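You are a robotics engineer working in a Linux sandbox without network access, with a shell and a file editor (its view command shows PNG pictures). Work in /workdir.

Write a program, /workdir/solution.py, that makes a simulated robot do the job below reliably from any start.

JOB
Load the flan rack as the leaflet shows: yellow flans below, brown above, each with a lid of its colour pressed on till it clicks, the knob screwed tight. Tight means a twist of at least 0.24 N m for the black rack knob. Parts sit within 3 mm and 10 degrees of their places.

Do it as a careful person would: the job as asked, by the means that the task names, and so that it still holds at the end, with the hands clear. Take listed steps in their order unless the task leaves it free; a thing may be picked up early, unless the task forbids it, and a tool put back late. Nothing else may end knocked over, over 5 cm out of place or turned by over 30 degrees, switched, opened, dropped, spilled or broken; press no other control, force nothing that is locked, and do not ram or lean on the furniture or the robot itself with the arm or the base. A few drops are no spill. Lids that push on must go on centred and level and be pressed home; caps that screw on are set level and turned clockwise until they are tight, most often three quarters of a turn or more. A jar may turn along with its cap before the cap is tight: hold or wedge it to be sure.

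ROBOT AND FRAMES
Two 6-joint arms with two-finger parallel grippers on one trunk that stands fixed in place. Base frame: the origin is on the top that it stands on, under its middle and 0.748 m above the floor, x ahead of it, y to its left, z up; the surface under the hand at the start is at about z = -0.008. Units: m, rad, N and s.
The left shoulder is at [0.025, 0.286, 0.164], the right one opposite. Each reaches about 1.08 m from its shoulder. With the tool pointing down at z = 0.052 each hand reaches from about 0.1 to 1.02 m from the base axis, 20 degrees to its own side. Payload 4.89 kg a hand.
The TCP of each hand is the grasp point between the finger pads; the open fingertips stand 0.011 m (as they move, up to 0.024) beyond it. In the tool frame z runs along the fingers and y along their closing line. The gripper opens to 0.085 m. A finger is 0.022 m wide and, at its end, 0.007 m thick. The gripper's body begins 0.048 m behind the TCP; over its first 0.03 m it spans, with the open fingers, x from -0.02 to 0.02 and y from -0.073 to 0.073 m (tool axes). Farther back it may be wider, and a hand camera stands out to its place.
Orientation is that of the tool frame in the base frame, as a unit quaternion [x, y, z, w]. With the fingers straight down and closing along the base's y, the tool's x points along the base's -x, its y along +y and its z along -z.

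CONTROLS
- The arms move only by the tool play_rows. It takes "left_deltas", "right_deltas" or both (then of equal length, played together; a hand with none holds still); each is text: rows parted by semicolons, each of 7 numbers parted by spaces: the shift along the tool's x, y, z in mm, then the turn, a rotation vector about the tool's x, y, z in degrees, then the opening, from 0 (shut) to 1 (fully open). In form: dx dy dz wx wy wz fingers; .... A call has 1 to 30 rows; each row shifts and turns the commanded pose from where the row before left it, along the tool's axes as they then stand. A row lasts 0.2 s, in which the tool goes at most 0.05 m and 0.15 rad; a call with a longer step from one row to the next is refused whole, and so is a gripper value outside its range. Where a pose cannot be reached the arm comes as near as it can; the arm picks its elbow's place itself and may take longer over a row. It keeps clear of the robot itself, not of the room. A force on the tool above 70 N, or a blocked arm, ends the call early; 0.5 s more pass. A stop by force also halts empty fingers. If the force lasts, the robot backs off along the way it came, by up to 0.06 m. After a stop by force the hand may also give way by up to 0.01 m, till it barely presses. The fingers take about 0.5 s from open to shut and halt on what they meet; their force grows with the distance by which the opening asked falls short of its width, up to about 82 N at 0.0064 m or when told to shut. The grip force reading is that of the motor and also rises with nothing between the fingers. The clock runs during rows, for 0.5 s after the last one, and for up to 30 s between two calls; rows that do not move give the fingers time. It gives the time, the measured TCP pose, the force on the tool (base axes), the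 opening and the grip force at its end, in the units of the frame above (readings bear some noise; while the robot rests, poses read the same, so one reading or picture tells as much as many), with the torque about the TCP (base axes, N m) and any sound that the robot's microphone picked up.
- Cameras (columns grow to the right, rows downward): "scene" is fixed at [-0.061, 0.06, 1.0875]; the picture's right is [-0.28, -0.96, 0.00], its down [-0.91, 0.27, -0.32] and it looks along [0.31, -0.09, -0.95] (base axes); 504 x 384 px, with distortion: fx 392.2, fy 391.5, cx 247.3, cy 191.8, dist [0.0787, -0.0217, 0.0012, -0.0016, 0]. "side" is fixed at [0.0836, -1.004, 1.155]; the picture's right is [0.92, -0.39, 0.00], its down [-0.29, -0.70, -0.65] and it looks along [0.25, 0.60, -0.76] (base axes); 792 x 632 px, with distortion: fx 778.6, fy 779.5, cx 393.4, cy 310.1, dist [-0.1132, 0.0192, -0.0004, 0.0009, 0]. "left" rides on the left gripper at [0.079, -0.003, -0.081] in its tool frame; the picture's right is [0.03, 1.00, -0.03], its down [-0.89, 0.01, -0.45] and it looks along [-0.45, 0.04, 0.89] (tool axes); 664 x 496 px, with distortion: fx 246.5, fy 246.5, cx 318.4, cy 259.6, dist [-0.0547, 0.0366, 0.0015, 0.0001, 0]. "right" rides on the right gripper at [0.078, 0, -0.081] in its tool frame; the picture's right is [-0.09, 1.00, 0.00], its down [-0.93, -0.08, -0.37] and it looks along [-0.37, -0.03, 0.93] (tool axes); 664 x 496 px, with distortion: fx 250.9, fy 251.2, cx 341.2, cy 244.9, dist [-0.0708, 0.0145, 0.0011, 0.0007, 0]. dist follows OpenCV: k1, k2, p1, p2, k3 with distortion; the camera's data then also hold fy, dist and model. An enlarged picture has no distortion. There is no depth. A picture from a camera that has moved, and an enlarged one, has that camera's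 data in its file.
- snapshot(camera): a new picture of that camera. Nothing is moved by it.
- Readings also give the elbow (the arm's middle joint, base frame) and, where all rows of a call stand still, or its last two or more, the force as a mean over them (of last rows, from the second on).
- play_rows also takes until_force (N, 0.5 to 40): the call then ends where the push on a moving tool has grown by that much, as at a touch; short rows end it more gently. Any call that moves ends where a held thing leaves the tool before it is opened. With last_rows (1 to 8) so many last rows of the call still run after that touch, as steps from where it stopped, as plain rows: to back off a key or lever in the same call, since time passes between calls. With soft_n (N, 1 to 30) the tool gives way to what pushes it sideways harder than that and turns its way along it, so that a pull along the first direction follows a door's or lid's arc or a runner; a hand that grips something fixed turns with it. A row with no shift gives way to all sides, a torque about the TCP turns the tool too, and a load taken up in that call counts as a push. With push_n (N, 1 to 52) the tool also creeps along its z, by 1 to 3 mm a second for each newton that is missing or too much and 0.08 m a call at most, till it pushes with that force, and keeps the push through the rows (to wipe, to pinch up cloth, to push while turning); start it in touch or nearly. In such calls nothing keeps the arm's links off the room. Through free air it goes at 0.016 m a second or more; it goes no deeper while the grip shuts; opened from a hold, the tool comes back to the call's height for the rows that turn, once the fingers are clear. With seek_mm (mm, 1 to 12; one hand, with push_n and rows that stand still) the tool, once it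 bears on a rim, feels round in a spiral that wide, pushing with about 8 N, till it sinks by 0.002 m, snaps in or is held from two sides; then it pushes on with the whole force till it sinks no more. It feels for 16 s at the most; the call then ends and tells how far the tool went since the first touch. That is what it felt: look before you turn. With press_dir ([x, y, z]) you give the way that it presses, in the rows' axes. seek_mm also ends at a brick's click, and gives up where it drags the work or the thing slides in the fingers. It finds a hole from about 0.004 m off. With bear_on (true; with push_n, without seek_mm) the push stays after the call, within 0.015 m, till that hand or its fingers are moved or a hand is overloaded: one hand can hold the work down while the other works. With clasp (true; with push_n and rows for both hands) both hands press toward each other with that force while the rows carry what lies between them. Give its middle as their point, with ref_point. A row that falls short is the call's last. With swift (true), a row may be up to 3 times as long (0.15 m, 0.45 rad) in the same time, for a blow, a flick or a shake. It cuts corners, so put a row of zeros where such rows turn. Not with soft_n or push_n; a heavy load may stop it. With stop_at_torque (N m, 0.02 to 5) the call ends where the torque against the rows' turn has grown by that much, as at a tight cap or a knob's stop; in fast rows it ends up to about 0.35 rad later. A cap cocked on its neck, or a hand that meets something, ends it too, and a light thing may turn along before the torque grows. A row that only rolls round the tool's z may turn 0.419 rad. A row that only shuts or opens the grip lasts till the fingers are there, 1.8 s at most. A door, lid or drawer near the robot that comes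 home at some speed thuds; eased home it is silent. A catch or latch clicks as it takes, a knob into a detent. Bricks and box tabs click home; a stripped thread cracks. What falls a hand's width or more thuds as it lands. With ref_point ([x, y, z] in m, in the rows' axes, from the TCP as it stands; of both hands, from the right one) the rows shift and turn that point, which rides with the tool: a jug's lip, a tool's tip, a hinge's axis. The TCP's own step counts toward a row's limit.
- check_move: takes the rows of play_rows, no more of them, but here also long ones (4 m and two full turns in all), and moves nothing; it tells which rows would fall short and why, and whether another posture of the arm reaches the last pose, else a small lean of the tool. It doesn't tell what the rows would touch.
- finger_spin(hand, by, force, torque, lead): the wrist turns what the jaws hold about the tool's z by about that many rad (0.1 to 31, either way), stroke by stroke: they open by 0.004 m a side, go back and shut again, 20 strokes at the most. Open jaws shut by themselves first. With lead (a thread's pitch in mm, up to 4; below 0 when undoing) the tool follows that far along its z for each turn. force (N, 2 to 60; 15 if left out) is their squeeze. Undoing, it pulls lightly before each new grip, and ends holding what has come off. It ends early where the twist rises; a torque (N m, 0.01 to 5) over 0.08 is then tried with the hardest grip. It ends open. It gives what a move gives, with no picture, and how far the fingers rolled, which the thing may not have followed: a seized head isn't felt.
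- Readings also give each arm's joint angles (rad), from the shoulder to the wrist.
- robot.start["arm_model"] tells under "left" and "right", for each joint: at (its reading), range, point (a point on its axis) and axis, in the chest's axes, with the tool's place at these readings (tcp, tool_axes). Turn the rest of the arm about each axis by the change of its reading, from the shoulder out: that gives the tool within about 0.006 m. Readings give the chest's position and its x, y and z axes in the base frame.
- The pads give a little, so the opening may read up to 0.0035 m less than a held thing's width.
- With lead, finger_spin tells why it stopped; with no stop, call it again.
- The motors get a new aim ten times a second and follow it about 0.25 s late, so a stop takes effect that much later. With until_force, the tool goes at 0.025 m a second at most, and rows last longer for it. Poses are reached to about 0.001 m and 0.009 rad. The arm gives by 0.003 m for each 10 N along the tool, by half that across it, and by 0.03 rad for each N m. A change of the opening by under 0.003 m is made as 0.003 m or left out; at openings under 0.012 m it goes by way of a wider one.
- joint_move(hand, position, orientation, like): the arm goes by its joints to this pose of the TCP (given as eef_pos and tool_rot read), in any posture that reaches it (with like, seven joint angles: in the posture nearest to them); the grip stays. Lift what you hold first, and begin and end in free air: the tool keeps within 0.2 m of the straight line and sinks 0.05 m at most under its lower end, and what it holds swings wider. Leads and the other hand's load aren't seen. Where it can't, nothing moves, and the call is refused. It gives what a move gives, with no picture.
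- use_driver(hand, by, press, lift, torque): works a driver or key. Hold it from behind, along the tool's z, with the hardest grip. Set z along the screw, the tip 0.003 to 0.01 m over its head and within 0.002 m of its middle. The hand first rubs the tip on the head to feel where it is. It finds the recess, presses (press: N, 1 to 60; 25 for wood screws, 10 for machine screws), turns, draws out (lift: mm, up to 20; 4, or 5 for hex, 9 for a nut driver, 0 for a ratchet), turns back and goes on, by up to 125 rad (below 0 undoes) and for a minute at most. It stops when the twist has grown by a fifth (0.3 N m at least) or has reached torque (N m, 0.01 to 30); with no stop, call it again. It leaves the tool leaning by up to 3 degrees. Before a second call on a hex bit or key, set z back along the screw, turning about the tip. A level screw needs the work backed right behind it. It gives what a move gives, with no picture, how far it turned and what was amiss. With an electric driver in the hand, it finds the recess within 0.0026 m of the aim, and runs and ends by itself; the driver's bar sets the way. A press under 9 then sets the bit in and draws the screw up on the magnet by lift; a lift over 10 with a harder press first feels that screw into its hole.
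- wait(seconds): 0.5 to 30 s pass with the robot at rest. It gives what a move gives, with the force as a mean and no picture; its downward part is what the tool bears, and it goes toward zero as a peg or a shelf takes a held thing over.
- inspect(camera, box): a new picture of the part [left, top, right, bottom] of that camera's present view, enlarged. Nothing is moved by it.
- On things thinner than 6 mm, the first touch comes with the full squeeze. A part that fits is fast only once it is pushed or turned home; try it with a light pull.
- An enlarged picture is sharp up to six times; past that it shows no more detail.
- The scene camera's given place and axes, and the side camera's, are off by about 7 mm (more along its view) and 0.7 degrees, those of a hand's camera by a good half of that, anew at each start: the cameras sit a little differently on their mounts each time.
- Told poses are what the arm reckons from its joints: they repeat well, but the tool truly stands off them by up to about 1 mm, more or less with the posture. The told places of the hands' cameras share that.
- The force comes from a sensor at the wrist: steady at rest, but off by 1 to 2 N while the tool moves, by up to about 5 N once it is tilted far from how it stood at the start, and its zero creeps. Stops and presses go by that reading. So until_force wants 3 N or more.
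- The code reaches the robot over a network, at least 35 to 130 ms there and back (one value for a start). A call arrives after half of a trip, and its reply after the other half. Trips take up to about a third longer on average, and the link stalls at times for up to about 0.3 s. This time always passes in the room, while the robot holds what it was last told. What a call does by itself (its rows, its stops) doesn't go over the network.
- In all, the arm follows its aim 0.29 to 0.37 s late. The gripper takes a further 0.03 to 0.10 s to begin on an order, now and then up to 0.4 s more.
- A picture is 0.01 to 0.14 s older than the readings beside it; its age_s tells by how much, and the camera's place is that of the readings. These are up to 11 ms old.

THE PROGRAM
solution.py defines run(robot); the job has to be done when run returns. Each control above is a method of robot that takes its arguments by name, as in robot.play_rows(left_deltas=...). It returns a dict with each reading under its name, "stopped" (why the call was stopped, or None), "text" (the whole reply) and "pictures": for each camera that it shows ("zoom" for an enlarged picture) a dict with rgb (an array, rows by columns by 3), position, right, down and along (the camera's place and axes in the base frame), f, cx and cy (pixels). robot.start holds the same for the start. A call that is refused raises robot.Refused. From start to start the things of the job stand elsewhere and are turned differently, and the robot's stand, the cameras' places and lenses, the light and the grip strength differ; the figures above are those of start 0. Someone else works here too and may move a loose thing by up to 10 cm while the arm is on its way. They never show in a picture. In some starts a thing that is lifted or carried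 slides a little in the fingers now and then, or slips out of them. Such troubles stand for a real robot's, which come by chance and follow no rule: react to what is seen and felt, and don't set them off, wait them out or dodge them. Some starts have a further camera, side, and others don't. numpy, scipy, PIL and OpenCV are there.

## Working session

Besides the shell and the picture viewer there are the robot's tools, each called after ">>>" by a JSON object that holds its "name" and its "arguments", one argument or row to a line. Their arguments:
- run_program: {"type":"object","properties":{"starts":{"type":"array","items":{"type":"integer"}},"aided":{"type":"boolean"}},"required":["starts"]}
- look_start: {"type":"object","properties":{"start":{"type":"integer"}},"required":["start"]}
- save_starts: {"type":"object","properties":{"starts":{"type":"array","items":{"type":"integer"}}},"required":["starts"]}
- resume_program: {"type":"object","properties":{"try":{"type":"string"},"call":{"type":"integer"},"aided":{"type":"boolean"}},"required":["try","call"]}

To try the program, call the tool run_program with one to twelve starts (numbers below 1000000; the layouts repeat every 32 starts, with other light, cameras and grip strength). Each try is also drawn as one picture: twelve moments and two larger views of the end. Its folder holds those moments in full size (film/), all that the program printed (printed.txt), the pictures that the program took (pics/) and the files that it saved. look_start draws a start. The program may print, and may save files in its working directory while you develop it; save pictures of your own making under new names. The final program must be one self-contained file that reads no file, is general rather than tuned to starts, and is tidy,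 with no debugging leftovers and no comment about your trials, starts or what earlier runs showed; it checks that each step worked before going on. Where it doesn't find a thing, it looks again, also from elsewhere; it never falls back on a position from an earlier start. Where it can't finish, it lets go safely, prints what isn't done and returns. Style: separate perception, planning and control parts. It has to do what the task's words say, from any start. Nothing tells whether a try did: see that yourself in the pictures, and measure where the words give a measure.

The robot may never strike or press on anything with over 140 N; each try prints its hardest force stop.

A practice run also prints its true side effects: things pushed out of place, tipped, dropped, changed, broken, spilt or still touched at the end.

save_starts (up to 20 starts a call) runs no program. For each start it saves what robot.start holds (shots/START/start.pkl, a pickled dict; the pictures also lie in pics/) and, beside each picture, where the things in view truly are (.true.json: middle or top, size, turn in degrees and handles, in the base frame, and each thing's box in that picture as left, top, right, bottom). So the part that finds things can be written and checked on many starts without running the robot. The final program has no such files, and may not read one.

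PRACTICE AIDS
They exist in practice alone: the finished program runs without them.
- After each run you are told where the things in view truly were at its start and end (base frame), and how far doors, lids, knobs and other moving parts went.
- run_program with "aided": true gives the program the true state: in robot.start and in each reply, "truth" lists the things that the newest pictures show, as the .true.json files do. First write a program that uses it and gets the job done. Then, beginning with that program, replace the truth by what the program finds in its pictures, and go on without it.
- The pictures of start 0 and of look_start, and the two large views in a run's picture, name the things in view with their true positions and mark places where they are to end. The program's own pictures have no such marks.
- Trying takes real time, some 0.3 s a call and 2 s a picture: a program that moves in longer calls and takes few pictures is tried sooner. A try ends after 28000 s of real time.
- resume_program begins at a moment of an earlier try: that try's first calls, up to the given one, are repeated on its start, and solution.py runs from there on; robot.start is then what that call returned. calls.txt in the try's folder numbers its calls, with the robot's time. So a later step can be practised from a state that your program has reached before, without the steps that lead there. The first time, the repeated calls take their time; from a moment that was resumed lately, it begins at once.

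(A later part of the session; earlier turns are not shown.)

```bash
cd /workdir; cat src/e_job.py
```

```text
# ======================================================================================
# The job: the leaflet's steps, each checked before the next
# ======================================================================================

LEAFLET = [("tier", "", 1), ("flan", "yellow", 3), ("lid", "yellow", 3),
           ("tier", "", 2), ("flan", "brown", 3), ("lid", "brown", 3), ("guard", "", 1), ("knob", "", 1)]

# The right camera's place and the hand's yaw and tilt for looking round; the left arm mirrors them.
SURVEY = [(0.33, -0.30, 0.40, 0, 10), (0.40, -0.32, 0.38, 90, 20), (0.42, -0.20, 0.36, 165, 10),
          (0.22, -0.13, 0.31, 20, -10), (0.34, -0.04, 0.36, -80, 20)]
SECOND_LOOK = np.array([0.0, 0.04, -0.03])

LID_PRESSES = (20, 32, 42, 52)
PROBING_SPREAD = 1.3 * MM
KNOB_SQUEEZES = np.array([4.2, 7.0]) * MM
HOLDING_FORCE, ARM_GIVE = 30, 0.3 * MM
TIGHT_TWIST, THREAD_DRAG, AMPLE_TWIST = 0.24, 0.1, 0.47
MOST_SETBACKS, MOST_IN_A_ROW = 24, 7


class Job:
    def __init__(self, robot):
        self.robot, self.scene = robot, Scene()
        self.arms = {side: Arm(robot, side) for side in MIRROR}
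        self.planner = Planner(self.scene)
        self.calibrated, self.vain_surveys = False, 0
        self.troubles = (Setback, robot.Refused, ArithmeticError, ValueError, cv2.error)

    def run(self):
        progress = []
        while len(progress) < MOST_SETBACKS and progress.count(len(self.scene.rack)) < MOST_IN_A_ROW:
            try:
                for arm in self.arms.values():
                    self.put_aside(arm)
                self.survey()
                self.assemble()
                break
            except self.troubles as trouble:
                print(f"Setback: {trouble}")
                progress.append(len(self.scene.rack))
        self.withdraw()
        undone = [f"{colour} {kind} not on the rack".strip() for kind, colour in self.steps_left()]
        undone += [f"{thing} not fastened" for thing in self.unfastened()]
        print("Not done: " + "; ".join(undone) if undone else "The rack is loaded and the knob is tight.")

    def steps_left(self):
        return [(kind, colour) for kind, colour, count in LEAFLET if len(self.scene.on_rack(kind, colour)) < count]

    def unfastened(self):
        return [thing for thing in self.scene.rack if thing.kind in ("lid", "knob") and not thing.fastened]

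    def assemble(self):
        self.fasten()
        while self.steps_left():
            arm = self.fetch(*self.steps_left()[0])
            self.put_on_rack(arm)
            self.fasten(arm)

    def fasten(self, arm=None):
        for thing in self.unfastened():
            (self.press_lid if thing.kind == "lid" else self.screw_knob)(arm or self.arms["right"], thing)
            thing.fastened = True

    # ---- moving about

    def travel(self, arm, goal, opening=None, then=()):
        """Takes a hand to a pose in free air, from which the further poses must be in reach too."""
        opening = arm.opening if opening is None else opening
        swept = hand_boxes(max(opening, arm.width), min(opening, arm.width))
        path = Room(self.scene, arm.side).route(arm.aim, goal, swept, arm.load)
        if not path or not arm.can_follow([*path, *then]):
            self.planner.failed += then
            raise Setback(f"the {arm.side} arm finds no clear way")
        arm.opening = opening
        if arm.follow(path) or not arm.pose.near(goal, 5 * MM, 3 * DEG):
            raise Setback(f"the {arm.side} arm was held up on its way")

    def park(self, arm):
        if not arm.pose.near(parking_pose(arm.side), 10 * MM, 5 * DEG):
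            self.travel(arm, parking_pose(arm.side))

    def make_way(self, arm):
        for other in self.arms.values():
            if other is not arm:
                self.park(other)

    def withdraw(self):
        for step, arm in product((self.put_aside, self.set_down, self.park), self.arms.values()):
            try:
                step(arm)
            except self.troubles as trouble:
                print(f"While withdrawing: {trouble}")

    # ---- looking round

    def survey(self):
        if not self.scene.walls:
            for arm in self.arms.values():
                arm.go(arm.aim.shifted([min(PARKING[0] - arm.aim.p[0], 0), 0, 0]))
        views = {side: self.look_round(arm) for side, arm in self.arms.items()}
        self.vain_surveys += 1
        if not self.calibrated:
            found = {side: calibrate(views[side], np.array([0.33, -0.14, 0]) * MIRROR[side]) for side in views}
            self.scene.table, self.calibrated = np.mean([table for _, table in found.values()]), True
            for side, (error, table) in found.items():
                arm = self.arms[side]
                arm.mount_error = error.shifted(arm.mount.R[2] * (table - self.scene.table))
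        views = [view.remounted(self.arms[side].mount_error) for side in views for view in views[side]]
        self.scene.loose = []
        self.scene.find_fixtures(views)
        self.scene.find_rack(views)
        close_views = self.look_at_rack(self.arms["left"])
        self.scene.measure_rack(close_views)
        self.scene.find_parts(views)
        for kind, colour in self.steps_left()[:1]:
            self.scene.find_overturned(views, kind)
            self.scene.find_in_seats(close_views, kind, colour)
            self.scene.find_astray(close_views, kind, colour)

    def look_round(self, arm):
        """Views of this arm's half of the table; after a survey that led to nothing, from elsewhere."""
        self.make_way(arm)
        views = []
        for *place, yaw, tilt in SURVEY:
            eye = (place + SECOND_LOOK * (self.vain_surveys % 2)) * MIRROR[arm.side]
            rotation = hand_rotation(yaw * DEG * MIRROR[arm.side][1], tilt * DEG)
            self.travel(arm, Pose(eye - rotation @ arm.mount.p, rotation), FULL_OPENING)
            views.append(arm.look())
        return views

    def look_at_rack(self, arm):
        self.make_way(arm)
        views = []
        for pose in self.planner.viewpoints(arm.side, arm.mount):
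            self.travel(arm, pose, FULL_OPENING)
            views.append(arm.look(*self.scene.rack))
        return views

    # ---- taking and placing parts

    def fetch(self, kind, colour):
        """Takes a part into a hand and returns that arm; an overturned one is stood up a quarter turn at a time."""
        for _ in range(6):
            arm, thing = self.choose(kind, colour)
            self.pick(arm, thing)
            if not thing.overturned:
                return arm
            self.put_aside(arm)
            if kind == "lid":
                self.survey()
        raise Setback(f"the {thing} cannot be stood up")

    def choose(self, kind, colour):
        """The arm and the part to take next: one astray on the rack, else an awkward one while many seats are open."""
        options = []
        for thing in self.scene.loose:
            arms = [arm for arm in self.arms.values()
                    if (thing.kind, thing.colour) == (kind, colour) and (thing.pose.p * MIRROR[arm.side])[1] < 0.12]
            grasps = [(grasp, arm) for arm in arms if (grasp := self.planner.grasping(arm.side, thing, arm.aim))]
            if grasps:
                grasp, arm = min(grasps, key=lambda option: option[0].cost)
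                astray = self.scene.from_post(thing.centre) < self.scene.foot.radius
                options.append((grasp.cost + 12 * grasp.hand.lean - 100 * astray, arm, thing))
        if not options:
            raise Setback(f"no {colour} {kind} is in sight and in reach".replace("  ", " "))
        return min(options, key=lambda option: option[0])[1:]

    def close_in(self, arm, thing):
        """Brings the hand before the thing, planning anew while that turns out to lie elsewhere.

        Returns the approach, the hand's pose in the thing's frame, and the last view.
        """
        view = None
        for allowance in (1, 2, 4, 6):
            expected, grasp = thing.pose, self.planner.grasping(arm.side, thing, arm.aim)
            if not grasp:
                break
            if not (view and grasp.lookout.near(arm.aim, 8 * MM, 12 * DEG)):
                self.travel(arm, grasp.lookout, grasp.opening, [grasp.hand])
                self.scene.check_around(thing.pose.p, arm.look())
                view = arm.look(thing)
                self.scene.follow(thing, view)
            if thing.pose.near(expected, allowance * MM, 2 * allowance * DEG) and grasp.clearance > -1.5 * MM:
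                return grasp, expected.inverse() @ grasp.hand, view
        raise Setback(f"the fingers have no room round the {thing}")

    def pick(self, arm, thing):
        self.make_way(arm)
        grasp, hold, view = self.close_in(arm, thing)
        arm.opening = grasp.opening
        arm.go(grasp.entry)
        if arm.go(grasp.hand, 5 * MM, until_force=5):
            self.give_up(arm, grasp, f"the fingers met something on the way to the {thing}")
        with suppress(Setback):  # If it cannot be seen from so close, the jaws will tell whether it is there.
            self.scene.follow(thing, arm.look(thing), earlier=[view])
        if not arm.pose.near(thing.pose @ hold, 12 * MM, 20 * DEG):
            self.give_up(arm, grasp, f"the {thing} does not lie between the fingers")
        if not arm.pose.near(thing.pose @ hold, 1.5 * MM, 3 * DEG):
            arm.go(thing.pose @ hold, 2 * MM, until_force=5)
        handling = HANDLING[thing.kind]
        width = handling.width * thing.scale * MM
        arm.set_opening(width - handling.squeeze * MM)
        if abs(arm.width - width) > 2 * MM:
            arm.set_opening(grasp.opening)
            self.give_up(arm, grasp, f"the jaws did not close on the {thing} alone")
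        self.scene.loose.remove(thing)
        arm.load, self.vain_surveys = thing.at(arm.pose.inverse() @ thing.pose), 0
        arm.go(arm.aim.raised(15 * MM), 8 * MM)

    def give_up(self, arm, approach, reason):
        self.planner.failed.append(approach.hand)
        arm.go(approach.lookout)
        raise Setback(reason)

    def line_up(self, arm):
        """Brings the load over its seat and sees how it lies in the hand and where the seat is."""
        scene, seen = self.scene, False
        for _ in range(4):
            place = self.planner.placing(Room(scene, arm.side), arm.load, seats(scene, arm.load), arm.aim)
            if not place:
                break
            if seen and place.lookout.near(arm.aim, 10 * MM, 12 * DEG):
                return place
            self.travel(arm, place.lookout, then=[place.hand])
            thing = arm.load.at(arm.pose @ arm.load.pose)
            seat = (place.hand @ arm.load.pose).p
            support = min(scene.rack, key=lambda other: other.distances([seat - UP * 3 * MM])[0])
            view, seen = arm.look(thing, support, scene.rack[-1]), True
            thing = locate_held(thing, view, scene.rack)
            arm.load.pose = arm.pose.inverse() @ thing.pose
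            if thing.score < scene.LEAST_SCORE:
                raise Setback(f"the {thing} has shifted in the fingers")
            scene.follow_rack([view], [thing])
            if thing.kind == "lid":
                scene.follow_flan(support, view, [thing])
        raise Setback(f"the {arm.load} cannot go onto the rack as it is held")

    def lower(self, arm, place):
        """Lowers the load till it bears; returns how far it stands over its seat."""
        touch = HANDLING[arm.load.kind].touch
        below = arm.aim.raised(place.hand.p[2] - 5 * MM - arm.aim.p[2])
        arm.go(below, touch * MM / 2, until_force=touch, soft_n=max(touch / 5, 1))
        return arm.pose.p[2] - place.hand.p[2]

    def set_in(self, arm, place, allowance):
        """Lowers the load into its seat, else a little to each side in turn; tells whether it went in."""
        if arm.go(place.entry, until_force=8):
            return False
        offsets = list(heading(np.array([*THIRDS, *THIRDS + 60 * DEG])) * (PROBING_SPREAD + allowance))
        while self.lower(arm, place) > HANDLING[arm.load.kind].tolerance * MM + allowance and not arm.clicked:
            if not offsets:
                return False
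            lifted = arm.aim.raised(3 * MM)
            beside = place.hand.shifted(offsets.pop()).raised(lifted.p[2] - place.hand.p[2])
            arm.follow([lifted, lifted, beside, beside])
        if arm.load.kind == "guard":
            self.straighten_guard(arm, place)
        return arm.load.kind != "knob" or self.start_thread(arm)

    def straighten_guard(self, arm, place):
        """The guard may have turned in the fingers, and the round stud does not set it right."""
        seat, guard = place.hand @ arm.load.pose, arm.load.at(arm.pose @ arm.load.pose)
        guard = locate(guard, seat.p[2:], [arm.look(guard)], self.scene.rack)
        twist = wrap(seat.yaw - guard.pose.yaw, guard.shape.period)
        if guard.score > self.scene.LEAST_SCORE and abs(twist) > 2 * DEG:
            arm.load.pose = arm.pose.inverse() @ guard.pose
            lifted = arm.aim.raised(3 * MM)
            arm.follow([lifted, *between(lifted, lifted.turned(UP * twist, seat.p))], soft_n=1)
            self.lower(arm, place)

    def put_on_rack(self, arm):
        arm.clicked = False
        for allowance in (0, 0.7 * MM, 1.5 * MM):
            place = self.line_up(arm)
            if self.set_in(arm, place, allowance):
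                break
            arm.go(arm.aim.raised(max(place.entry.p[2] - arm.aim.p[2], 10 * MM)), 5 * MM, soft_n=2)
        else:
            self.planner.failed.append(place.hand)
            raise Setback(f"the {arm.load} does not go into its seat")
        thing = arm.release(place.opening)
        thing.fastened = thing.kind == "lid" and arm.clicked
        self.scene.loose.append(thing)
        arm.go(arm.aim.raised(50 * MM))
        if not thing.fastened:
            view = arm.look(thing, *self.scene.rack[-2:])
            self.scene.follow_rack([view], [thing])
            self.scene.follow(thing, view)
        if not self.scene.adopt(thing):
            raise Setback(f"the {thing} does not sit in its seat")

    def put_aside(self, arm):
        """Sets down in a free spot whatever the hand holds."""
        if arm.load:
            place = self.planner.setting_aside(arm.side, arm.load, arm.aim)
            if not place:
                raise Setback(f"there is no room to put the {arm.load} down")
            self.travel(arm, place.entry.raised(20 * MM), then=[place.hand])
            self.set_down(arm, arm.aim.p[2] - place.hand.p[2] + 4 * MM)

    def set_down(self, arm, at_most=np.inf):
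        """Lowers whatever the hand holds till it bears, and lets go."""
        if arm.load:
            drop = min(arm.load.at(arm.aim @ arm.load.pose).bottom - self.scene.table + 10 * MM, at_most)
            arm.go(arm.aim.raised(-drop), 2 * MM, until_force=HANDLING[arm.load.kind].touch)
            self.scene.loose.append(arm.release(arm.width + 12 * MM))

    # ---- fastening

    def press_lid(self, arm, lid):
        """Presses the lid's middle with the shut fingers, harder each time, till it has clicked."""
        self.make_way(arm)
        arm.clicked = False
        hand = self.planner.pressing(arm.side, lid, arm.aim)
        self.travel(arm, hand.raised(20 * MM), 0, [hand])
        arm.go(hand.raised(-5 * MM), 3 * MM, until_force=4)
        for force in LID_PRESSES:
            if not arm.clicked:
                arm.follow([arm.aim] * 12, push_n=force)
        arm.go(arm.aim.raised(40 * MM))
        if not arm.clicked:
            self.scene.rack.remove(lid)
            self.scene.loose.append(lid)
            self.pick(arm, lid)
            raise Setback(f"the {lid} did not click")

    def turn_knob(self, arm, angle, step, **options):
        rolls = np.arange(step, angle + step / 2, step)
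        return arm.follow([arm.aim @ Pose.upright((0, 0, 0), roll) for roll in rolls], **options)

    def start_thread(self, arm):
        """Gives the held knob a first turn, and tries with a light pull that the thread has taken it."""
        self.turn_knob(arm, np.clip(2.8 - arm.roll, 8 * DEG, np.pi), 8 * DEG, push_n=4, soft_n=2)
        arm.aim = arm.pose
        arm.go(arm.aim.raised(3.5 * MM), 1 * MM)
        pulled = arm.force[2]
        arm.go(arm.aim.raised(-2 * MM), 1 * MM)
        return arm.force[2] - pulled > 2

    def screw_knob(self, arm, knob):
        guard, = self.scene.on_rack("guard")
        for _ in range(5):
            self.make_way(arm)
            self.reach_knob(arm, knob, bearing(knob.pose.p - SHOULDER * MIRROR[arm.side]))
            stopped = arm.spin(by=31, force=15, torque=0.05, lead=1.25)
            arm.go(arm.aim.raised(40 * MM))
            view = arm.look(knob, guard)
            self.scene.follow_rack([view])
            self.scene.follow_knob(knob, view)
            if stopped and knob.pose.p[2] < guard.top[2] + 2.5 * MM and self.tighten(knob):
                return
        raise Setback("the knob does not get tight")

    def reach_knob(self, arm, knob, yaw):
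        hand = Pose(knob.pose.p + UP * 35 * MM, hand_rotation(yaw))
        self.travel(arm, hand.raised(40 * MM), 50 * MM, [hand])
        if arm.go(hand, 5 * MM, until_force=5):
            arm.go(hand.raised(40 * MM))
            raise Setback("the fingers met something on the way to the knob")

    def tighten(self, knob):
        """One hand holds the foot down while the other turns the seated knob; tells whether it is tight."""
        holds = [(hold, holder, arm) for holder, arm in permutations(self.arms.values())
                 if (hold := self.planner.holding(holder.side, holder.aim))]
        if not holds:
            raise Setback("neither hand has room to hold the foot down")
        hold, holder, arm = min(holds, key=lambda option: option[0].cost)
        self.hold_foot(holder, hold)
        try:
            twist = 0.0
            for squeeze in KNOB_SQUEEZES:
                if twist < AMPLE_TWIST:
                    self.reach_knob(arm, knob, bearing(hold.hand.p - knob.pose.p) + 15 * DEG)
                    twist = max(twist, self.twist_knob(arm, knob, squeeze))
            return twist > TIGHT_TWIST + THREAD_DRAG
        finally:
            holder.go(hold.entry.raised(HOLDING_FORCE * ARM_GIVE))
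            holder.go(hold.lookout)

    def hold_foot(self, arm, hold):
        self.make_way(arm)
        self.travel(arm, hold.lookout, hold.opening, [hold.hand])
        if arm.go(hold.entry, 5 * MM, until_force=5) or not arm.go(hold.hand.raised(-5 * MM), 2 * MM, until_force=4):
            self.give_up(arm, hold, "the fingers did not come to bear on the foot")
        arm.follow([arm.aim] * 12, push_n=HOLDING_FORCE, press_dir=(-UP @ arm.aim.R).tolist(), bear_on=True)

    def twist_knob(self, arm, knob, squeeze):
        """Turns the knob in short steps till the twist is ample or no longer rises; returns the twist it held."""
        arm.set_opening(HANDLING["knob"].width * knob.scale * MM - squeeze)
        twists = [0.0] * 3
        for _ in range(14):
            self.turn_knob(arm, 4 * DEG, 4 * DEG / 3)
            twists.append(arm.torque[2])
            if min(twists[-2:]) > AMPLE_TWIST or max(twists[:-3]) > max(*twists[-3:], TIGHT_TWIST):
                break
        arm.set_opening(50 * MM)
        arm.go(arm.aim.raised(40 * MM))
        return sorted(twists)[-2]


def run(robot):
    Job(robot).run()
```

```bash
cd /workdir; cat src/c_planning.py; cat src/d_control.py
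```

```text
# ======================================================================================
# Planning: reach, clearance, grasps and routes
# ======================================================================================

UPPER_ARM, FOREARM, WRIST_OFFSET, WRIST_LINK, HAND_LENGTH = 0.425, 0.392, 0.1335, 0.1, 0.242


def posture(side, pose):
    """Joint angles and the places of shoulder, elbow and wrist joints for a pose; None out of reach."""
    mirror = MIRROR[side]
    x_axis, z_axis = pose.R[:, 0] * mirror, pose.R[:, 2] * mirror
    wrist = pose.p * mirror - HAND_LENGTH * z_axis - SHOULDER
    if np.hypot(*wrist[:2]) < WRIST_OFFSET + 0.02:
        return None
    swing = np.arctan2(wrist[1], wrist[0]) - np.arcsin(WRIST_OFFSET / np.hypot(*wrist[:2]))
    ahead, inward = heading(swing), heading(swing + np.pi / 2)
    pitch = np.arctan2(-z_axis @ ahead, -z_axis[2])
    link = np.cos(pitch) * ahead - np.sin(pitch) * UP
    end = wrist - WRIST_LINK * link - WRIST_OFFSET * inward
    cosine = (end @ end - UPPER_ARM ** 2 - FOREARM ** 2) / (2 * UPPER_ARM * FOREARM)
    if abs(cosine) > 1:
        return None
    bend = np.arccos(cosine)
    lift = np.arctan2(end @ ahead, end[2]) - np.arctan2(FOREARM * np.sin(bend), UPPER_ARM + FOREARM * cosine)
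    roll = np.arctan2(np.cross(x_axis, link) @ z_axis, -x_axis @ link)
    angles = np.array([swing, lift, bend, lift + bend - pitch, np.pi / 2 - np.arcsin(z_axis @ inward), roll])
    elbow = UPPER_ARM * (np.sin(lift) * ahead + np.cos(lift) * UP)
    return angles, (np.array([elbow, end, end + WRIST_OFFSET * inward, wrist]) + SHOULDER) * mirror


JOINT_LIMITS = np.array([[-2.0, -1.6, 0.35, -1.05, 0.5, -2.9], [2.0, 1.9, 2.73, 4.65, 2.64, 2.9]])
PARKING, TURNING_PLACE = np.array([0.37, -0.38, 0.28]), np.array([0.35, -0.13, 0.0])
OPEN_HAND = corners(hand_boxes(FULL_OPENING)).reshape(-1, 3)


def parking_pose(side):
    return Pose(PARKING * MIRROR[side], hand_rotation(0))


def segment_distances(points, start, end):
    share = np.clip((points - start) @ (end - start) / np.sum((end - start) ** 2), 0, 1)
    return np.linalg.norm(points - start - share[:, None] * (end - start), axis=1)


def in_reach(side, pose, leeway=0.0):
    """Whether the arm gets there with its hand clear of its own upper arm and base; leeway is in rad."""
    found = posture(side, pose)
    if found is None or max(*JOINT_LIMITS[0] - found[0], *found[0] - JOINT_LIMITS[1]) > leeway:
        return False
    hand, elbow = pose.outward(OPEN_HAND) * MIRROR[side], found[1][0] * MIRROR[side]
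    offset = 0.138 * heading(found[0][0] + np.pi / 2)
    return (segment_distances(hand, SHOULDER + offset, elbow + offset).min() > 0.097 - 0.1 * leeway
            and segment_distances(hand, SHOULDER * [1, 1, 0], SHOULDER).min() > 0.105 - 0.1 * leeway)


def robot_points(side):
    """Points on the camera stand, the plates under the arms and the other arm when it is parked."""
    rings = [circle(55 if z < 100 else 40, z, spacing=15) for z in range(0, 700, 25)]
    rings += [circle(70, z, at=(100, 290, 0), spacing=15) for z in range(90, 700, 25)]
    rings += [circle(75, z, at=PARKING * MIRROR["left"] / MM, spacing=15) for z in range(-20, 320, 25)]
    plates = [line(a * mirror, b * mirror, spacing=4) for mirror in MIRROR.values() for inset in (0, 5, 10, 20)
              for a, b in product([(160 - inset, -320 - inset, 3)], [(-40, -320 - inset, 3), (160 - inset, -520, 3)])]
    return np.vstack(rings + plates)[:, :3] * MM * MIRROR[side]


class Room:
    """The space in which one arm moves."""

    PADDING = np.array([1.5, 2.5, 4, 1.5, 2.5, 4, 6, 6, 6, 6, 6]) * MM
    JOINT_RADIUS = 0.07
    MARGIN, AMPLE = 12 * MM, 20 * MM

    def __init__(self, scene, side, *ignored):
        self.side, self.table, self.walls = side, scene.table, scene.walls
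        self.points = np.vstack([robot_points(side), scene.fixtures, *(t.surface() for t in scene.besides(*ignored))])
        self.tall = self.points[self.points[:, 2] > 0.07]

    def from_walls(self, points):
        return -max((wall.inward(points)[..., 0].max() for wall in self.walls), default=-1)

    def clearance(self, hand, boxes, leeway=0.0):
        """How much room the hand has beyond the padding of its boxes; minus infinity where the arm cannot be."""
        if not in_reach(self.side, hand, leeway):
            return -np.inf
        joints, outline = posture(self.side, hand)[1][1:], hand.outward(corners(boxes))
        if ((outline[..., 2].min(1) - self.PADDING).min() < self.table - 1 * MM or self.from_walls(outline) < 0
                or joints[:, 2].min() < self.table + 0.11 or self.from_walls(joints) < self.JOINT_RADIUS
                or np.linalg.norm(self.tall - joints[:, None], axis=2).min() < self.JOINT_RADIUS):
            return -np.inf
        local = hand.inward(self.points)
        local = local[np.all((local > boxes[:, 0].min(0) - 0.03) & (local < boxes[:, 1].max(0) + 0.03), 1), None]
        outside = np.maximum(boxes[:, 0] - local, local - boxes[:, 1])
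        distances = np.linalg.norm(np.maximum(outside, 0), axis=2) + np.minimum(outside.max(2), 0)
        return (distances - self.PADDING).min(initial=self.AMPLE)

    def space_round(self, thing):
        near = np.linalg.norm(self.points - thing.pose.p, axis=1) < 0.15
        return thing.distances(self.points[near]).min(initial=0.05)

    def swing(self, start, goal, stride):
        """Poses on an arc round the arm's base, turning the way that keeps the wrist in its range."""
        base = SHOULDER * MIRROR[self.side]
        first, last = (np.array([bearing(p), np.hypot(*p[:2]), p[2]]) for p in (start.p - base, goal.p - base))
        change = posture(self.side, goal)[0] - posture(self.side, start)[0]
        twist = (change[0] - change[5]) * MIRROR[self.side][1]
        twist += wrap(Pose(R=goal.R @ start.R.T).yaw - twist)
        untwisted = Pose(R=turn(-UP * twist) @ goal.R)
        length = np.linalg.norm((last - first) * [max(first[1], last[1]), 1, 1])
        count = int(max(length / stride, (abs(twist) + start.gap(untwisted)[1]) / 0.14)) + 1
        shares = np.arange(1, count + 1) / count
        return [Pose(base + heading(angle) * radius + UP * z,
                     turn(UP * twist * share) @ start.toward(untwisted, share).R)
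                for share, (angle, radius, z) in zip(shares, first + np.outer(shares, last - first))]

    def route(self, start, goal, boxes, load=None):
        """A clear way to the goal, by way of the parking place if there is no direct one, or None."""
        for stops in ([start, goal], [start, parking_pose(self.side), goal]):
            legs = [self.crossing(a, b, boxes, load) for a, b in zip(stops, stops[1:])]
            if all(legs):
                return sum(legs, [])
        return None

    def crossing(self, start, goal, boxes, load):
        """The lowest clear way out of the start, across, and in to the goal, or None."""
        stride = (30 if load else 45) * MM

        def leeway(hand):
            return 0.2 * hand.near(start, 0.15, 0.5) * (not in_reach(self.side, start))

        def room_at(hand):
            round_load = self.space_round(load.at(hand @ load.pose)) - 3 * MM if load else np.inf
            return min(self.clearance(hand, boxes, leeway(hand)), round_load)

        def way_out(pose, height):
            rise = max(height - pose.p[2], 0)
            above, behind = pose.raised(rise), pose.drawn_back(-rise / pose.R[2, 2])
            if all(in_reach(self.side, hand, leeway(hand)) for hand in between(pose, above)):
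                return above
            return behind if all(room_at(hand) > 0 for hand in between(pose, behind, 15 * MM)) else None

        def straightened(pose):
            return pose.turned(unit(np.cross(UP, pose.R[:, 2])) * (np.pi - pose.lean), pose.p)

        def drawn_in(pose):
            return pose.shifted([min(0.42 - pose.p[0], 0), 0, 0])

        def at_turning_place(pose):
            base, place = SHOULDER * MIRROR[self.side], TURNING_PLACE * MIRROR[self.side] + UP * pose.p[2]
            return Pose(place, turn(UP * (bearing(place - base) - bearing(pose.p - base))) @ pose.R)

        heights = np.arange(min(start.p[2], goal.p[2], 0.3), 0.36, 0.02)
        detours = [(), (drawn_in,), (at_turning_place,), (drawn_in, at_turning_place), (straightened, drawn_in)]
        for tight, detour, height in [*product([False], detours, heights), *product([True], detours, heights[::-2])]:
            ends = first, last = way_out(start, height), way_out(goal, height)
            if not (first and last):
                continue
            rooms = np.array([room_at(end) for end in ends])
            if rooms.min() < (-4 * MM if tight else self.MARGIN):
                continue

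            def is_clear(hand):
                away = np.array([max(hand.gap(end)[0] - 25 * MM, 0) for end in ends])
                return room_at(hand) > min(self.MARGIN, *(rooms + away / 5)) - 0.5 * MM

            stops = [first, *(stop(first) for stop in detour), *(stop(last) for stop in detour[::-1]), last]
            legs = [(a, b) for a, b in zip(stops, stops[1:]) if not a.near(b, 0.1 * MM, 0.1 * DEG)]
            if all(map(is_clear, stops)) and all(is_clear(hand) for leg in legs for hand in self.swing(*leg, 15 * MM)):
                across = [hand for a, b in legs for hand in (a, *self.swing(a, b, stride))]
                return [*between(start, first, stride), *across, last, *between(last, goal, stride), goal]
        return None


@dataclass
class Handling:
    """How a kind of part is held and set in; lengths in mm, choices with the best first."""
    width: float        # between the jaws
    squeeze: float      # how far under that width they are told to shut
    heights: tuple      # of the pads' lowest point over the part's underside
    gaps: tuple         # beside it while the jaws are open
    touch: float        # force in N that tells it has met something
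    tolerance: float    # how far over its seat it may come to bear at the first try


HANDLING = {"tier": Handling(23.1, 5.5, (24,), (10,), 10, 4.5),
            "flan": Handling(50.0, 3.0, (29, 34), (7, 3.5), 4, 3),
            "lid": Handling(55.0, 4.0, (2.5, 5, 7), (6, 3), 4, 3),
            "guard": Handling(24.0, 3.4, (5.5,), (9,), 6, 4.5),
            "knob": Handling(33.5, 4.5, (13,), (8,), 4, 4.5)}
TILTS = np.array([0, 15, 28, 40, 48]) * DEG
YAWS = np.arange(0, 360, 10) * DEG
LOOKING_DISTANCE = 65 * MM
# The hand's tilts against an overturned part: to stand it up, and (with their costs) to lay it on its side or move it.
RAISING_TILT = 54 * DEG
TURNING_TILTS = {-120: 6, -126: 8, 90: 12, -90: 12, 70: 13, -70: 13, 110: 13, -110: 13, 144: 16, 180: 17}
# Leans in degrees and heights in mm at which it is let go on the way. A lid does not stand on its edge: it tips over.
QUARTER_TURNS = {"flan": [(85, 0)], "knob": [(90, 0)], "lid": [(60, 20), (60, 32), (60, 45)]}


def upright_hold(thing, yaw, tilt, height):
    """The hand round a part from its top, the pads reaching down to a height in mm."""
    rotation, width = hand_rotation(yaw, tilt), HANDLING[thing.kind].width * thing.scale * MM
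    pad = UP * height * MM + heading(yaw) * PAD_HALF_WIDTH * (1 - tilt / (45 * DEG))
    return thing.pose @ Pose(pad - rotation @ [-PAD_HALF_WIDTH, 0, tip_reach(width)], rotation)


def turning_hold(thing, yaw, tilt):
    """The hand round the widest place of an overturned part, the pads clear of what that lies on."""
    rotation, width = thing.pose.R @ hand_rotation(yaw, tilt), HANDLING[thing.kind].width * thing.scale * MM
    pad = thing.pose.outward(UP * (thing.height - 6 * MM))
    pad[2] = max(pad[2], thing.bottom + 2.5 * MM + PAD_HALF_WIDTH * np.abs(rotation[2, ::2]).sum()
                 + width / 2 * np.sin(thing.pose.lean) * (thing.pose.lean > 135 * DEG))
    return Pose(pad, rotation).drawn_back(tip_reach(width) - PAD_HALF_WIDTH)


def holds(thing):
    """Yields ways to hold a part: the hand's pose, a cost, and a key shared by holds that set it down alike."""
    period, heights = thing.shape.period, HANDLING[thing.kind].heights
    for yaw in YAWS:
        if thing.overturned:
            yield from ((upright_hold(thing, yaw, tilt, heights[0]), 0, None) for tilt in (*TILTS[-2:], RAISING_TILT))
            yield from ((turning_hold(thing, yaw, tilt * DEG), cost, None) for tilt, cost in TURNING_TILTS.items())
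        else:
            for tilt, (rank, height) in product(TILTS, enumerate(heights)):
                key = (tilt, height, round(wrap(yaw + DEG, period) / DEG) if period else 0)
                yield upright_hold(thing, yaw, tilt, height), 6 * tilt + 2 * rank ** 2, key


def seats(scene, thing):
    """The poses in which the part may go onto the rack next, turned every way that its shape allows."""
    yaws = np.arange(0, 359 * DEG, thing.shape.period) if thing.shape.period else YAWS
    return [Pose.upright(seat.p, yaw + seat.yaw * bool(thing.shape.period))
            for seat, yaw in product(scene.open_seats(thing.kind), yaws)]


@dataclass
class Approach:
    """Where the hand is to be, where it lines up for that, and where it looks from first."""
    hand: Pose
    entry: Pose
    lookout: Pose
    opening: float
    clearance: float
    cost: float


class Planner:
    """Chooses grasps and ways to set parts down; it shuns hand poses that have failed."""

    def __init__(self, scene):
        self.scene, self.failed = scene, []

    def effort(self, side, hand, now):
        found = posture(side, hand)
        if found is None:
            return np.inf
        return (2 * max(abs(found[0][5]) - 2, 0) + 0.6 * np.sqrt(now.gap(hand)[1])
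                + 8 * sum(hand.near(pose, 20 * MM, 25 * DEG) for pose in self.failed))

    def placing(self, room, load, poses, now):
        """The best approach to set the load down in one of the poses, or None."""
        handling, best = HANDLING[load.kind], None
        for gap in handling.gaps:
            opening = (handling.width * load.scale + 2 * gap) * MM
            boxes = hand_boxes(opening)
            for seat in poses:
                hand = seat @ load.pose.inverse()
                on_post = self.scene.from_post(seat.p) < 0.02
                entry = hand.raised(self.scene.post.top[2] + 7 * MM - seat.p[2] if on_post else 13 * MM)
                lookout = entry.drawn_back(LOOKING_DISTANCE)
                effort = self.effort(room.side, hand, now) + min(20 * now.gap(lookout)[0], 1)
                clearance = np.inf
                for pose in [hand, *between(hand, entry, 20 * MM), *between(entry, lookout, 25 * MM)]:
                    clearance = min(clearance, room.clearance(pose, boxes))
                    cost = effort + 0.6 * max(8 - clearance / MM, 0)
                    if clearance < 0 or best and cost >= best.cost:
                        break
                else:
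                    best = Approach(hand, entry, lookout, opening, clearance, cost)
            if best:
                break
        return best

    def grasping(self, side, thing, now):
        """The best approach to take the thing, preferably so that it can go straight onto the rack, or None."""
        handling, room = HANDLING[thing.kind], Room(self.scene, side, thing)
        width = handling.width * thing.scale * MM
        choices = []
        for hand, cost, hold in holds(thing):
            slant, camera_low = abs(hand.R[2, 1]) * thing.overturned, max(-hand.R[2, 0] - 0.6, 0)
            if slant < 0.35:
                cost += self.effort(side, hand, now) + 10 * slant + 25 * camera_low
                choices += [(cost + 1.5 * k, hand, width + 2 * gap * MM, hold) for k, gap in enumerate(handling.gaps)]
        best, onward = None, {None: 0}
        for cost, hand, opening, hold in sorted(choices, key=lambda choice: choice[0]):
            if best and cost >= best.cost:
                break
            swept, lookout = hand_boxes(opening, width), hand.drawn_back(LOOKING_DISTANCE)
            swept[:, 0, 2] -= LOOKING_DISTANCE
            clearance = room.clearance(hand, swept)
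            cost += max(4 - clearance / MM, 0) + 20 * (clearance < 0)
            if cost < (best.cost if best else np.inf) and room.clearance(lookout, hand_boxes(opening)) > 0:
                if hold not in onward:
                    load = thing.at(hand.inverse() @ thing.pose)
                    place = self.placing(room, load, seats(self.scene, thing), hand)
                    onward[hold] = place.cost if place else 15
                if best is None or cost + onward[hold] < best.cost:
                    best = Approach(hand, lookout, lookout, opening, clearance, cost + onward[hold])
        return best

    def free_spots(self, room, thing):
        """Points on the bare table or a tray's floor, in easy reach and well apart, the roomiest first."""
        middle = np.array([0.36, -0.2, 0]) * MIRROR[room.side]
        points = [self.scene.ground(point) for point in ground_grid(middle, (0.2, 0.26), 0.02).reshape(-1, 3)
                  if np.linalg.norm((point * MIRROR[room.side] - SHOULDER)[:2]) > 0.29
                  and room.from_walls(point) > 0.17 + thing.radius]
        points.sort(key=lambda point: np.linalg.norm(point - middle) / 30 - room.space_round(thing.at(Pose(point))))
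        spots = []
        for point in points:
            if all(np.linalg.norm(point - spot) > 0.05 for spot in spots):
                spots.append(point)
        return spots

    def setting_aside(self, side, load, now):
        """The best approach to set the load down in a free spot, as nearly upright as its hold allows, or None."""
        room, stances = Room(self.scene, side), [(0, 0)]
        if load.kind in QUARTER_TURNS:
            stances += [(lean * way, lift) for (lean, lift), way in product(QUARTER_TURNS[load.kind], (1, -1))]
            stances.append((180, 0))
        spots, boxes = self.free_spots(room, load), hand_boxes(70 * MM)
        level_jaws = Pose.upright((0, 0, 0), np.pi / 2 - bearing(load.pose.R[1]))

        def can_be_raised(thing, lean):
            hand = upright_hold(thing, np.pi * (lean > 0), RAISING_TILT, HANDLING[thing.kind].heights[0])
            hands = [hand, *between(hand, hand.drawn_back(LOOKING_DISTANCE), 25 * MM)]
            return all(room.clearance(hand, boxes, -0.05) > 4 * MM for hand in hands)

        for (lean, lift), first in product(stances, range(0, len(spots), 4)):
            things = [load.resting(spot, yaw, lean * DEG) for spot, yaw in product(spots[first:first + 4], YAWS)]
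            poses = [thing.pose.raised(lift * MM) @ level_jaws for thing in things
                     if room.space_round(thing) > (20 if lift else 5) * MM
                     and (lift or lean in (0, 180) or can_be_raised(thing, lean))]
            if place := self.placing(room, load, poses, now):
                return place
        return None

    def pressing(self, side, lid, now):
        """The pose in which the shut fingertips touch the middle of the lid."""
        room, boxes = Room(self.scene, side, lid), hand_boxes(0)
        hands = [Pose(lid.top + UP * (tip_reach(0) - 1.5 * MM), hand_rotation(yaw)) for yaw in YAWS]
        costs = [self.effort(side, hand, now) - room.clearance(hand.raised(8 * MM), boxes) / MM for hand in hands]
        return hands[np.argmin(costs)]

    def holding(self, side, now):
        """The best approach to hold the foot down with the shut fingers, aslant between two cups, or None."""
        foot, options = self.scene.foot, []
        room, boxes = Room(self.scene, side, foot), hand_boxes(0)
        for gap, swerve, tilt in product(foot.pose.yaw + THIRDS + 60 * DEG, (0, -8, 8), (48, 44)):
            rotation = hand_rotation(gap + swerve * DEG, tilt * DEG)
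            spot = foot.pose.p + (heading(gap) * 56 + UP * FOOT_TOP) * foot.scale * MM
            hand = Pose(spot - rotation @ [-PAD_HALF_WIDTH, 0, tip_reach(0)], rotation)
            entry = hand.raised(7 * MM)
            lookout = entry.drawn_back(LOOKING_DISTANCE)
            clearance = min(room.clearance(pose, boxes) for pose in [hand, entry, *between(entry, lookout, 25 * MM)])
            from_own_side = -(heading(gap) * MIRROR[side])[1]
            cost = self.effort(side, hand, now) - 6 * from_own_side - clearance / MM + 0.2 * (abs(swerve) - tilt)
            if clearance > 0 and from_own_side > -0.3:
                options.append(Approach(hand, entry, lookout, 0.0, clearance, cost))
        return min(options, key=lambda option: option.cost, default=None)

    def viewpoints(self, side, mount):
        """Hand poses from which its camera looks at the rack from all round."""
        room, boxes, poses = Room(self.scene, side), hand_boxes(FULL_OPENING), []
        for yaw in np.arange(-60, 211, 54) * DEG * MIRROR[side][1]:
            rotation = hand_rotation(yaw, -20 * DEG)
            eye = self.scene.foot.pose.p + UP * 0.085 - 0.26 * unit(rotation @ mount.R @ [0, -0.25, 1])
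            poses.append(Pose(eye - rotation @ mount.p, rotation))
        return [pose for pose in poses if room.clearance(pose, boxes) > 15 * MM]


# ======================================================================================
# Control: one arm with its gripper and camera
# ======================================================================================

MOST_ROWS = 30


class Arm:
    """The load is the thing in the hand, with its pose in the tool frame."""

    def __init__(self, robot, side):
        self.robot, self.side, self.load, self.clicked = robot, side, None, False
        self.read(robot.start)
        self.aim, self.opening = self.pose, FULL_OPENING
        self.viewfinder = View(robot.start["pictures"][side])
        self.mount, self.mount_error = self.pose.inverse() @ self.viewfinder.told, Pose()

    def read(self, reply):
        own = {key[len(self.side) + 1:]: value for key, value in reply.items() if key.startswith(self.side)}
        self.pose = Pose(own["eef_pos"], Rotation.from_quat(own["tool_rot"]).as_matrix())
        self.force, self.torque = np.array(own["contact_force"]), np.array(own["wrist_torque"])
        self.width, self.roll = own["gripper_width"], own["joint angles"][-1] * MIRROR[self.side][1]
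        self.clicked |= "snap" in str(reply.get("heard"))
        return reply["stopped"]

    def rows(self, path):
        steps = [a.inverse() @ b for a, b in zip([self.aim, *path], path)]
        rows = [[*step.p / MM, *turn_vector(step.R) / DEG, self.opening / FULL_OPENING] for step in steps]
        return {f"{self.side}_deltas": "; ".join(" ".join(f"{value:.4f}" for value in row) for row in rows)}

    def can_follow(self, path):
        every = len(path) // MOST_ROWS + 1
        return "fall short" not in self.robot.check_move(**self.rows(path[::-every][::-1]))["text"]

    def follow(self, path, **options):
        """Plays the poses, one a row, as far as the first stop; returns why it stopped, if it did."""
        for first in range(0, max(len(path) - 1, 1), MOST_ROWS - 1):
            part = path[first:first + MOST_ROWS]
            stopped = self.read(self.robot.play_rows(**self.rows(part), **options))
            self.track(part[-1], stopped)
            if self.load and self.width < self.opening + 1 * MM:
                lost, self.load = self.load, None
                raise Setback(f"the {lost} slipped out of the fingers")
            if stopped:
                return stopped
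        return None

    def track(self, aim, stopped):
        """Keeps the reckoning of the commanded pose in step with the readings."""
        if not stopped and np.linalg.norm(self.force) > 6:
            self.aim = aim
        else:
            self.aim = aim.toward(self.pose, 0.3 if aim.near(self.pose, 1.5 * MM, 0.8 * DEG) and not stopped else 1.0)

    def go(self, goal, stride=25 * MM, **options):
        stride = max(stride, self.aim.gap(goal)[0] / (MOST_ROWS - 2))
        return self.follow([*between(self.aim, goal, stride), goal], **options)

    def set_opening(self, opening):
        self.opening = np.clip(opening, 0, FULL_OPENING)
        self.follow([self.aim])

    def release(self, opening):
        """Lets go; returns the load as it then stands in the room."""
        thing, self.load = self.load.at(self.pose @ self.load.pose), None
        self.set_opening(opening)
        return thing

    def spin(self, **options):
        stopped = self.read(self.robot.finger_spin(hand=self.side, **options))
        self.aim, self.opening = self.pose, min(self.width, FULL_OPENING)
        return stopped

    def look(self, *things):
        """A view from the hand's camera: all that it sees, or enlarged on some things."""
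        if things:
            finder = self.viewfinder
            finder.camera = self.pose @ self.mount @ self.mount_error
            pixels = finder.project(np.vstack([thing.surface() for thing in things])).clip(0, finder.size)
            low, high = pixels.min(0), pixels.max(0)
            half = min(((high - low + 40) / finder.size).max(), 1) * finder.size / 2
            middle = np.clip((low + high) / 2, half, finder.size - half)
            box = np.rint([*middle - half, *middle + half]).astype(int).tolist()
            picture = self.robot.inspect(camera=self.side, box=box)["pictures"]["zoom"]
        else:
            picture = self.robot.snapshot(camera=self.side)["pictures"][self.side]
        return View(picture, self.mount_error, self.pose, self.width)
```

```bash
cd /workdir; ls runs/040_start1012 | head; wc -l runs/040_start1012/calls.txt; cut -c1-170 runs/040_start1012/calls.txt | sed -n '130,260p'
```

```text
calls.txt
film
film.png
pics
printed.txt
solution.py
516 runs/040_start1012/calls.txt
130 274.9 s inspect
131 278.7 s play_rows
132 285.6 s play_rows
133 286.6 s play_rows
134 288.1 s play_rows
135 288.1 s inspect
136 294.7 s check_move
137 299.6 s play_rows
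138 300.1 s check_move
139 303.0 s play_rows
140 303.0 s snapshot
141 303.3 s inspect
142 304.7 s play_rows
143 308.3 s play_rows
144 308.4 s inspect
145 309.9 s play_rows
146 311.2 s play_rows
147 311.6 s check_move
148 315.9 s play_rows
149 315.9 s inspect
150 319.9 s play_rows
151 322.2 s play_rows
152 323.2 s play_rows
153 324.5 s play_rows
154 324.6 s inspect
155 327.6 s check_move
156 331.3 s play_rows
157 331.4 s snapshot
158 331.6 s inspect
159 332.9 s play_rows
160 336.4 s play_rows
161 336.4 s inspect
162 338.0 s play_rows
163 339.3 s play_rows
164 339.9 s check_move
165 346.3 s play_rows
166 346.4 s inspect
167 347.0 s check_move
168 349.8 s play_rows
169 349.9 s inspect
170 353.9 s play_rows
171 356.4 s play_rows
172 357.4 s play_rows
173 358.7 s play_rows
174 358.7 s inspect
175 361.3 s check_move
176 364.1 s play_rows
177 364.1 s snapshot
178 364.3 s inspect
179 365.6 s play_rows
180 369.2 s play_rows
181 369.3 s inspect
182 370.8 s play_rows
183 372.1 s play_rows
184 372.3 s check_move
185 379.0 s play_rows
186 381.2 s play_rows
187 381.3 s inspect
188 385.2 s play_rows
189 387.4 s play_rows
190 388.7 s play_rows
191 389.9 s play_rows
192 390.0 s inspect
193 397.5 s check_move
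194 401.4 s play_rows
195 402.3 s check_move
196 406.7 s play_rows
197 406.8 s snapshot
198 406.9 s inspect
199 408.2 s play_rows
200 411.9 s play_rows
201 411.9 s inspect
202 413.3 s play_rows
203 414.5 s play_rows
204 415.1 s check_move
205 419.9 s play_rows
206 420.0 s inspect
207 424.0 s play_rows
208 426.1 s play_rows
209 427.2 s play_rows
210 428.5 s play_rows
211 428.5 s inspect
212 429.0 s check_move
213 432.1 s play_rows
214 434.4 s play_rows
215 437.5 s play_rows
216 440.5 s play_rows
217 441.8 s play_rows
218 451.4 s check_move
219 455.0 s play_rows
220 455.1 s snapshot
221 455.3 s inspect
222 456.6 s play_rows
223 460.2 s play_rows
224 460.3 s inspect
225 461.6 s play_rows
226 462.9 s play_rows
227 463.2 s check_move
228 467.7 s play_rows
229 467.7 s inspect
230 471.9 s play_rows
231 474.3 s play_rows
232 475.3 s play_rows
233 476.6 s play_rows
234 476.6 s inspect
235 478.8 s check_move
236 484.1 s play_rows
237 484.1 s snapshot
238 484.2 s check_move
239 488.5 s play_rows
240 488.5 s snapshot
241 488.6 s check_move
242 492.5 s play_rows
243 492.5 s snapshot
244 492.6 s check_move
245 498.5 s play_rows
246 498.5 s snapshot
247 498.6 s check_move
248 503.7 s play_rows
249 503.7 s snapshot
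250 503.9 s check_move
251 508.1 s play_rows
252 508.2 s check_move
253 510.6 s play_rows
254 510.7 s snapshot
255 510.8 s check_move
256 515.0 s play_rows
257 515.1 s snapshot
258 515.2 s check_move
259 519.0 s play_rows
260 519.1 s snapshot
```

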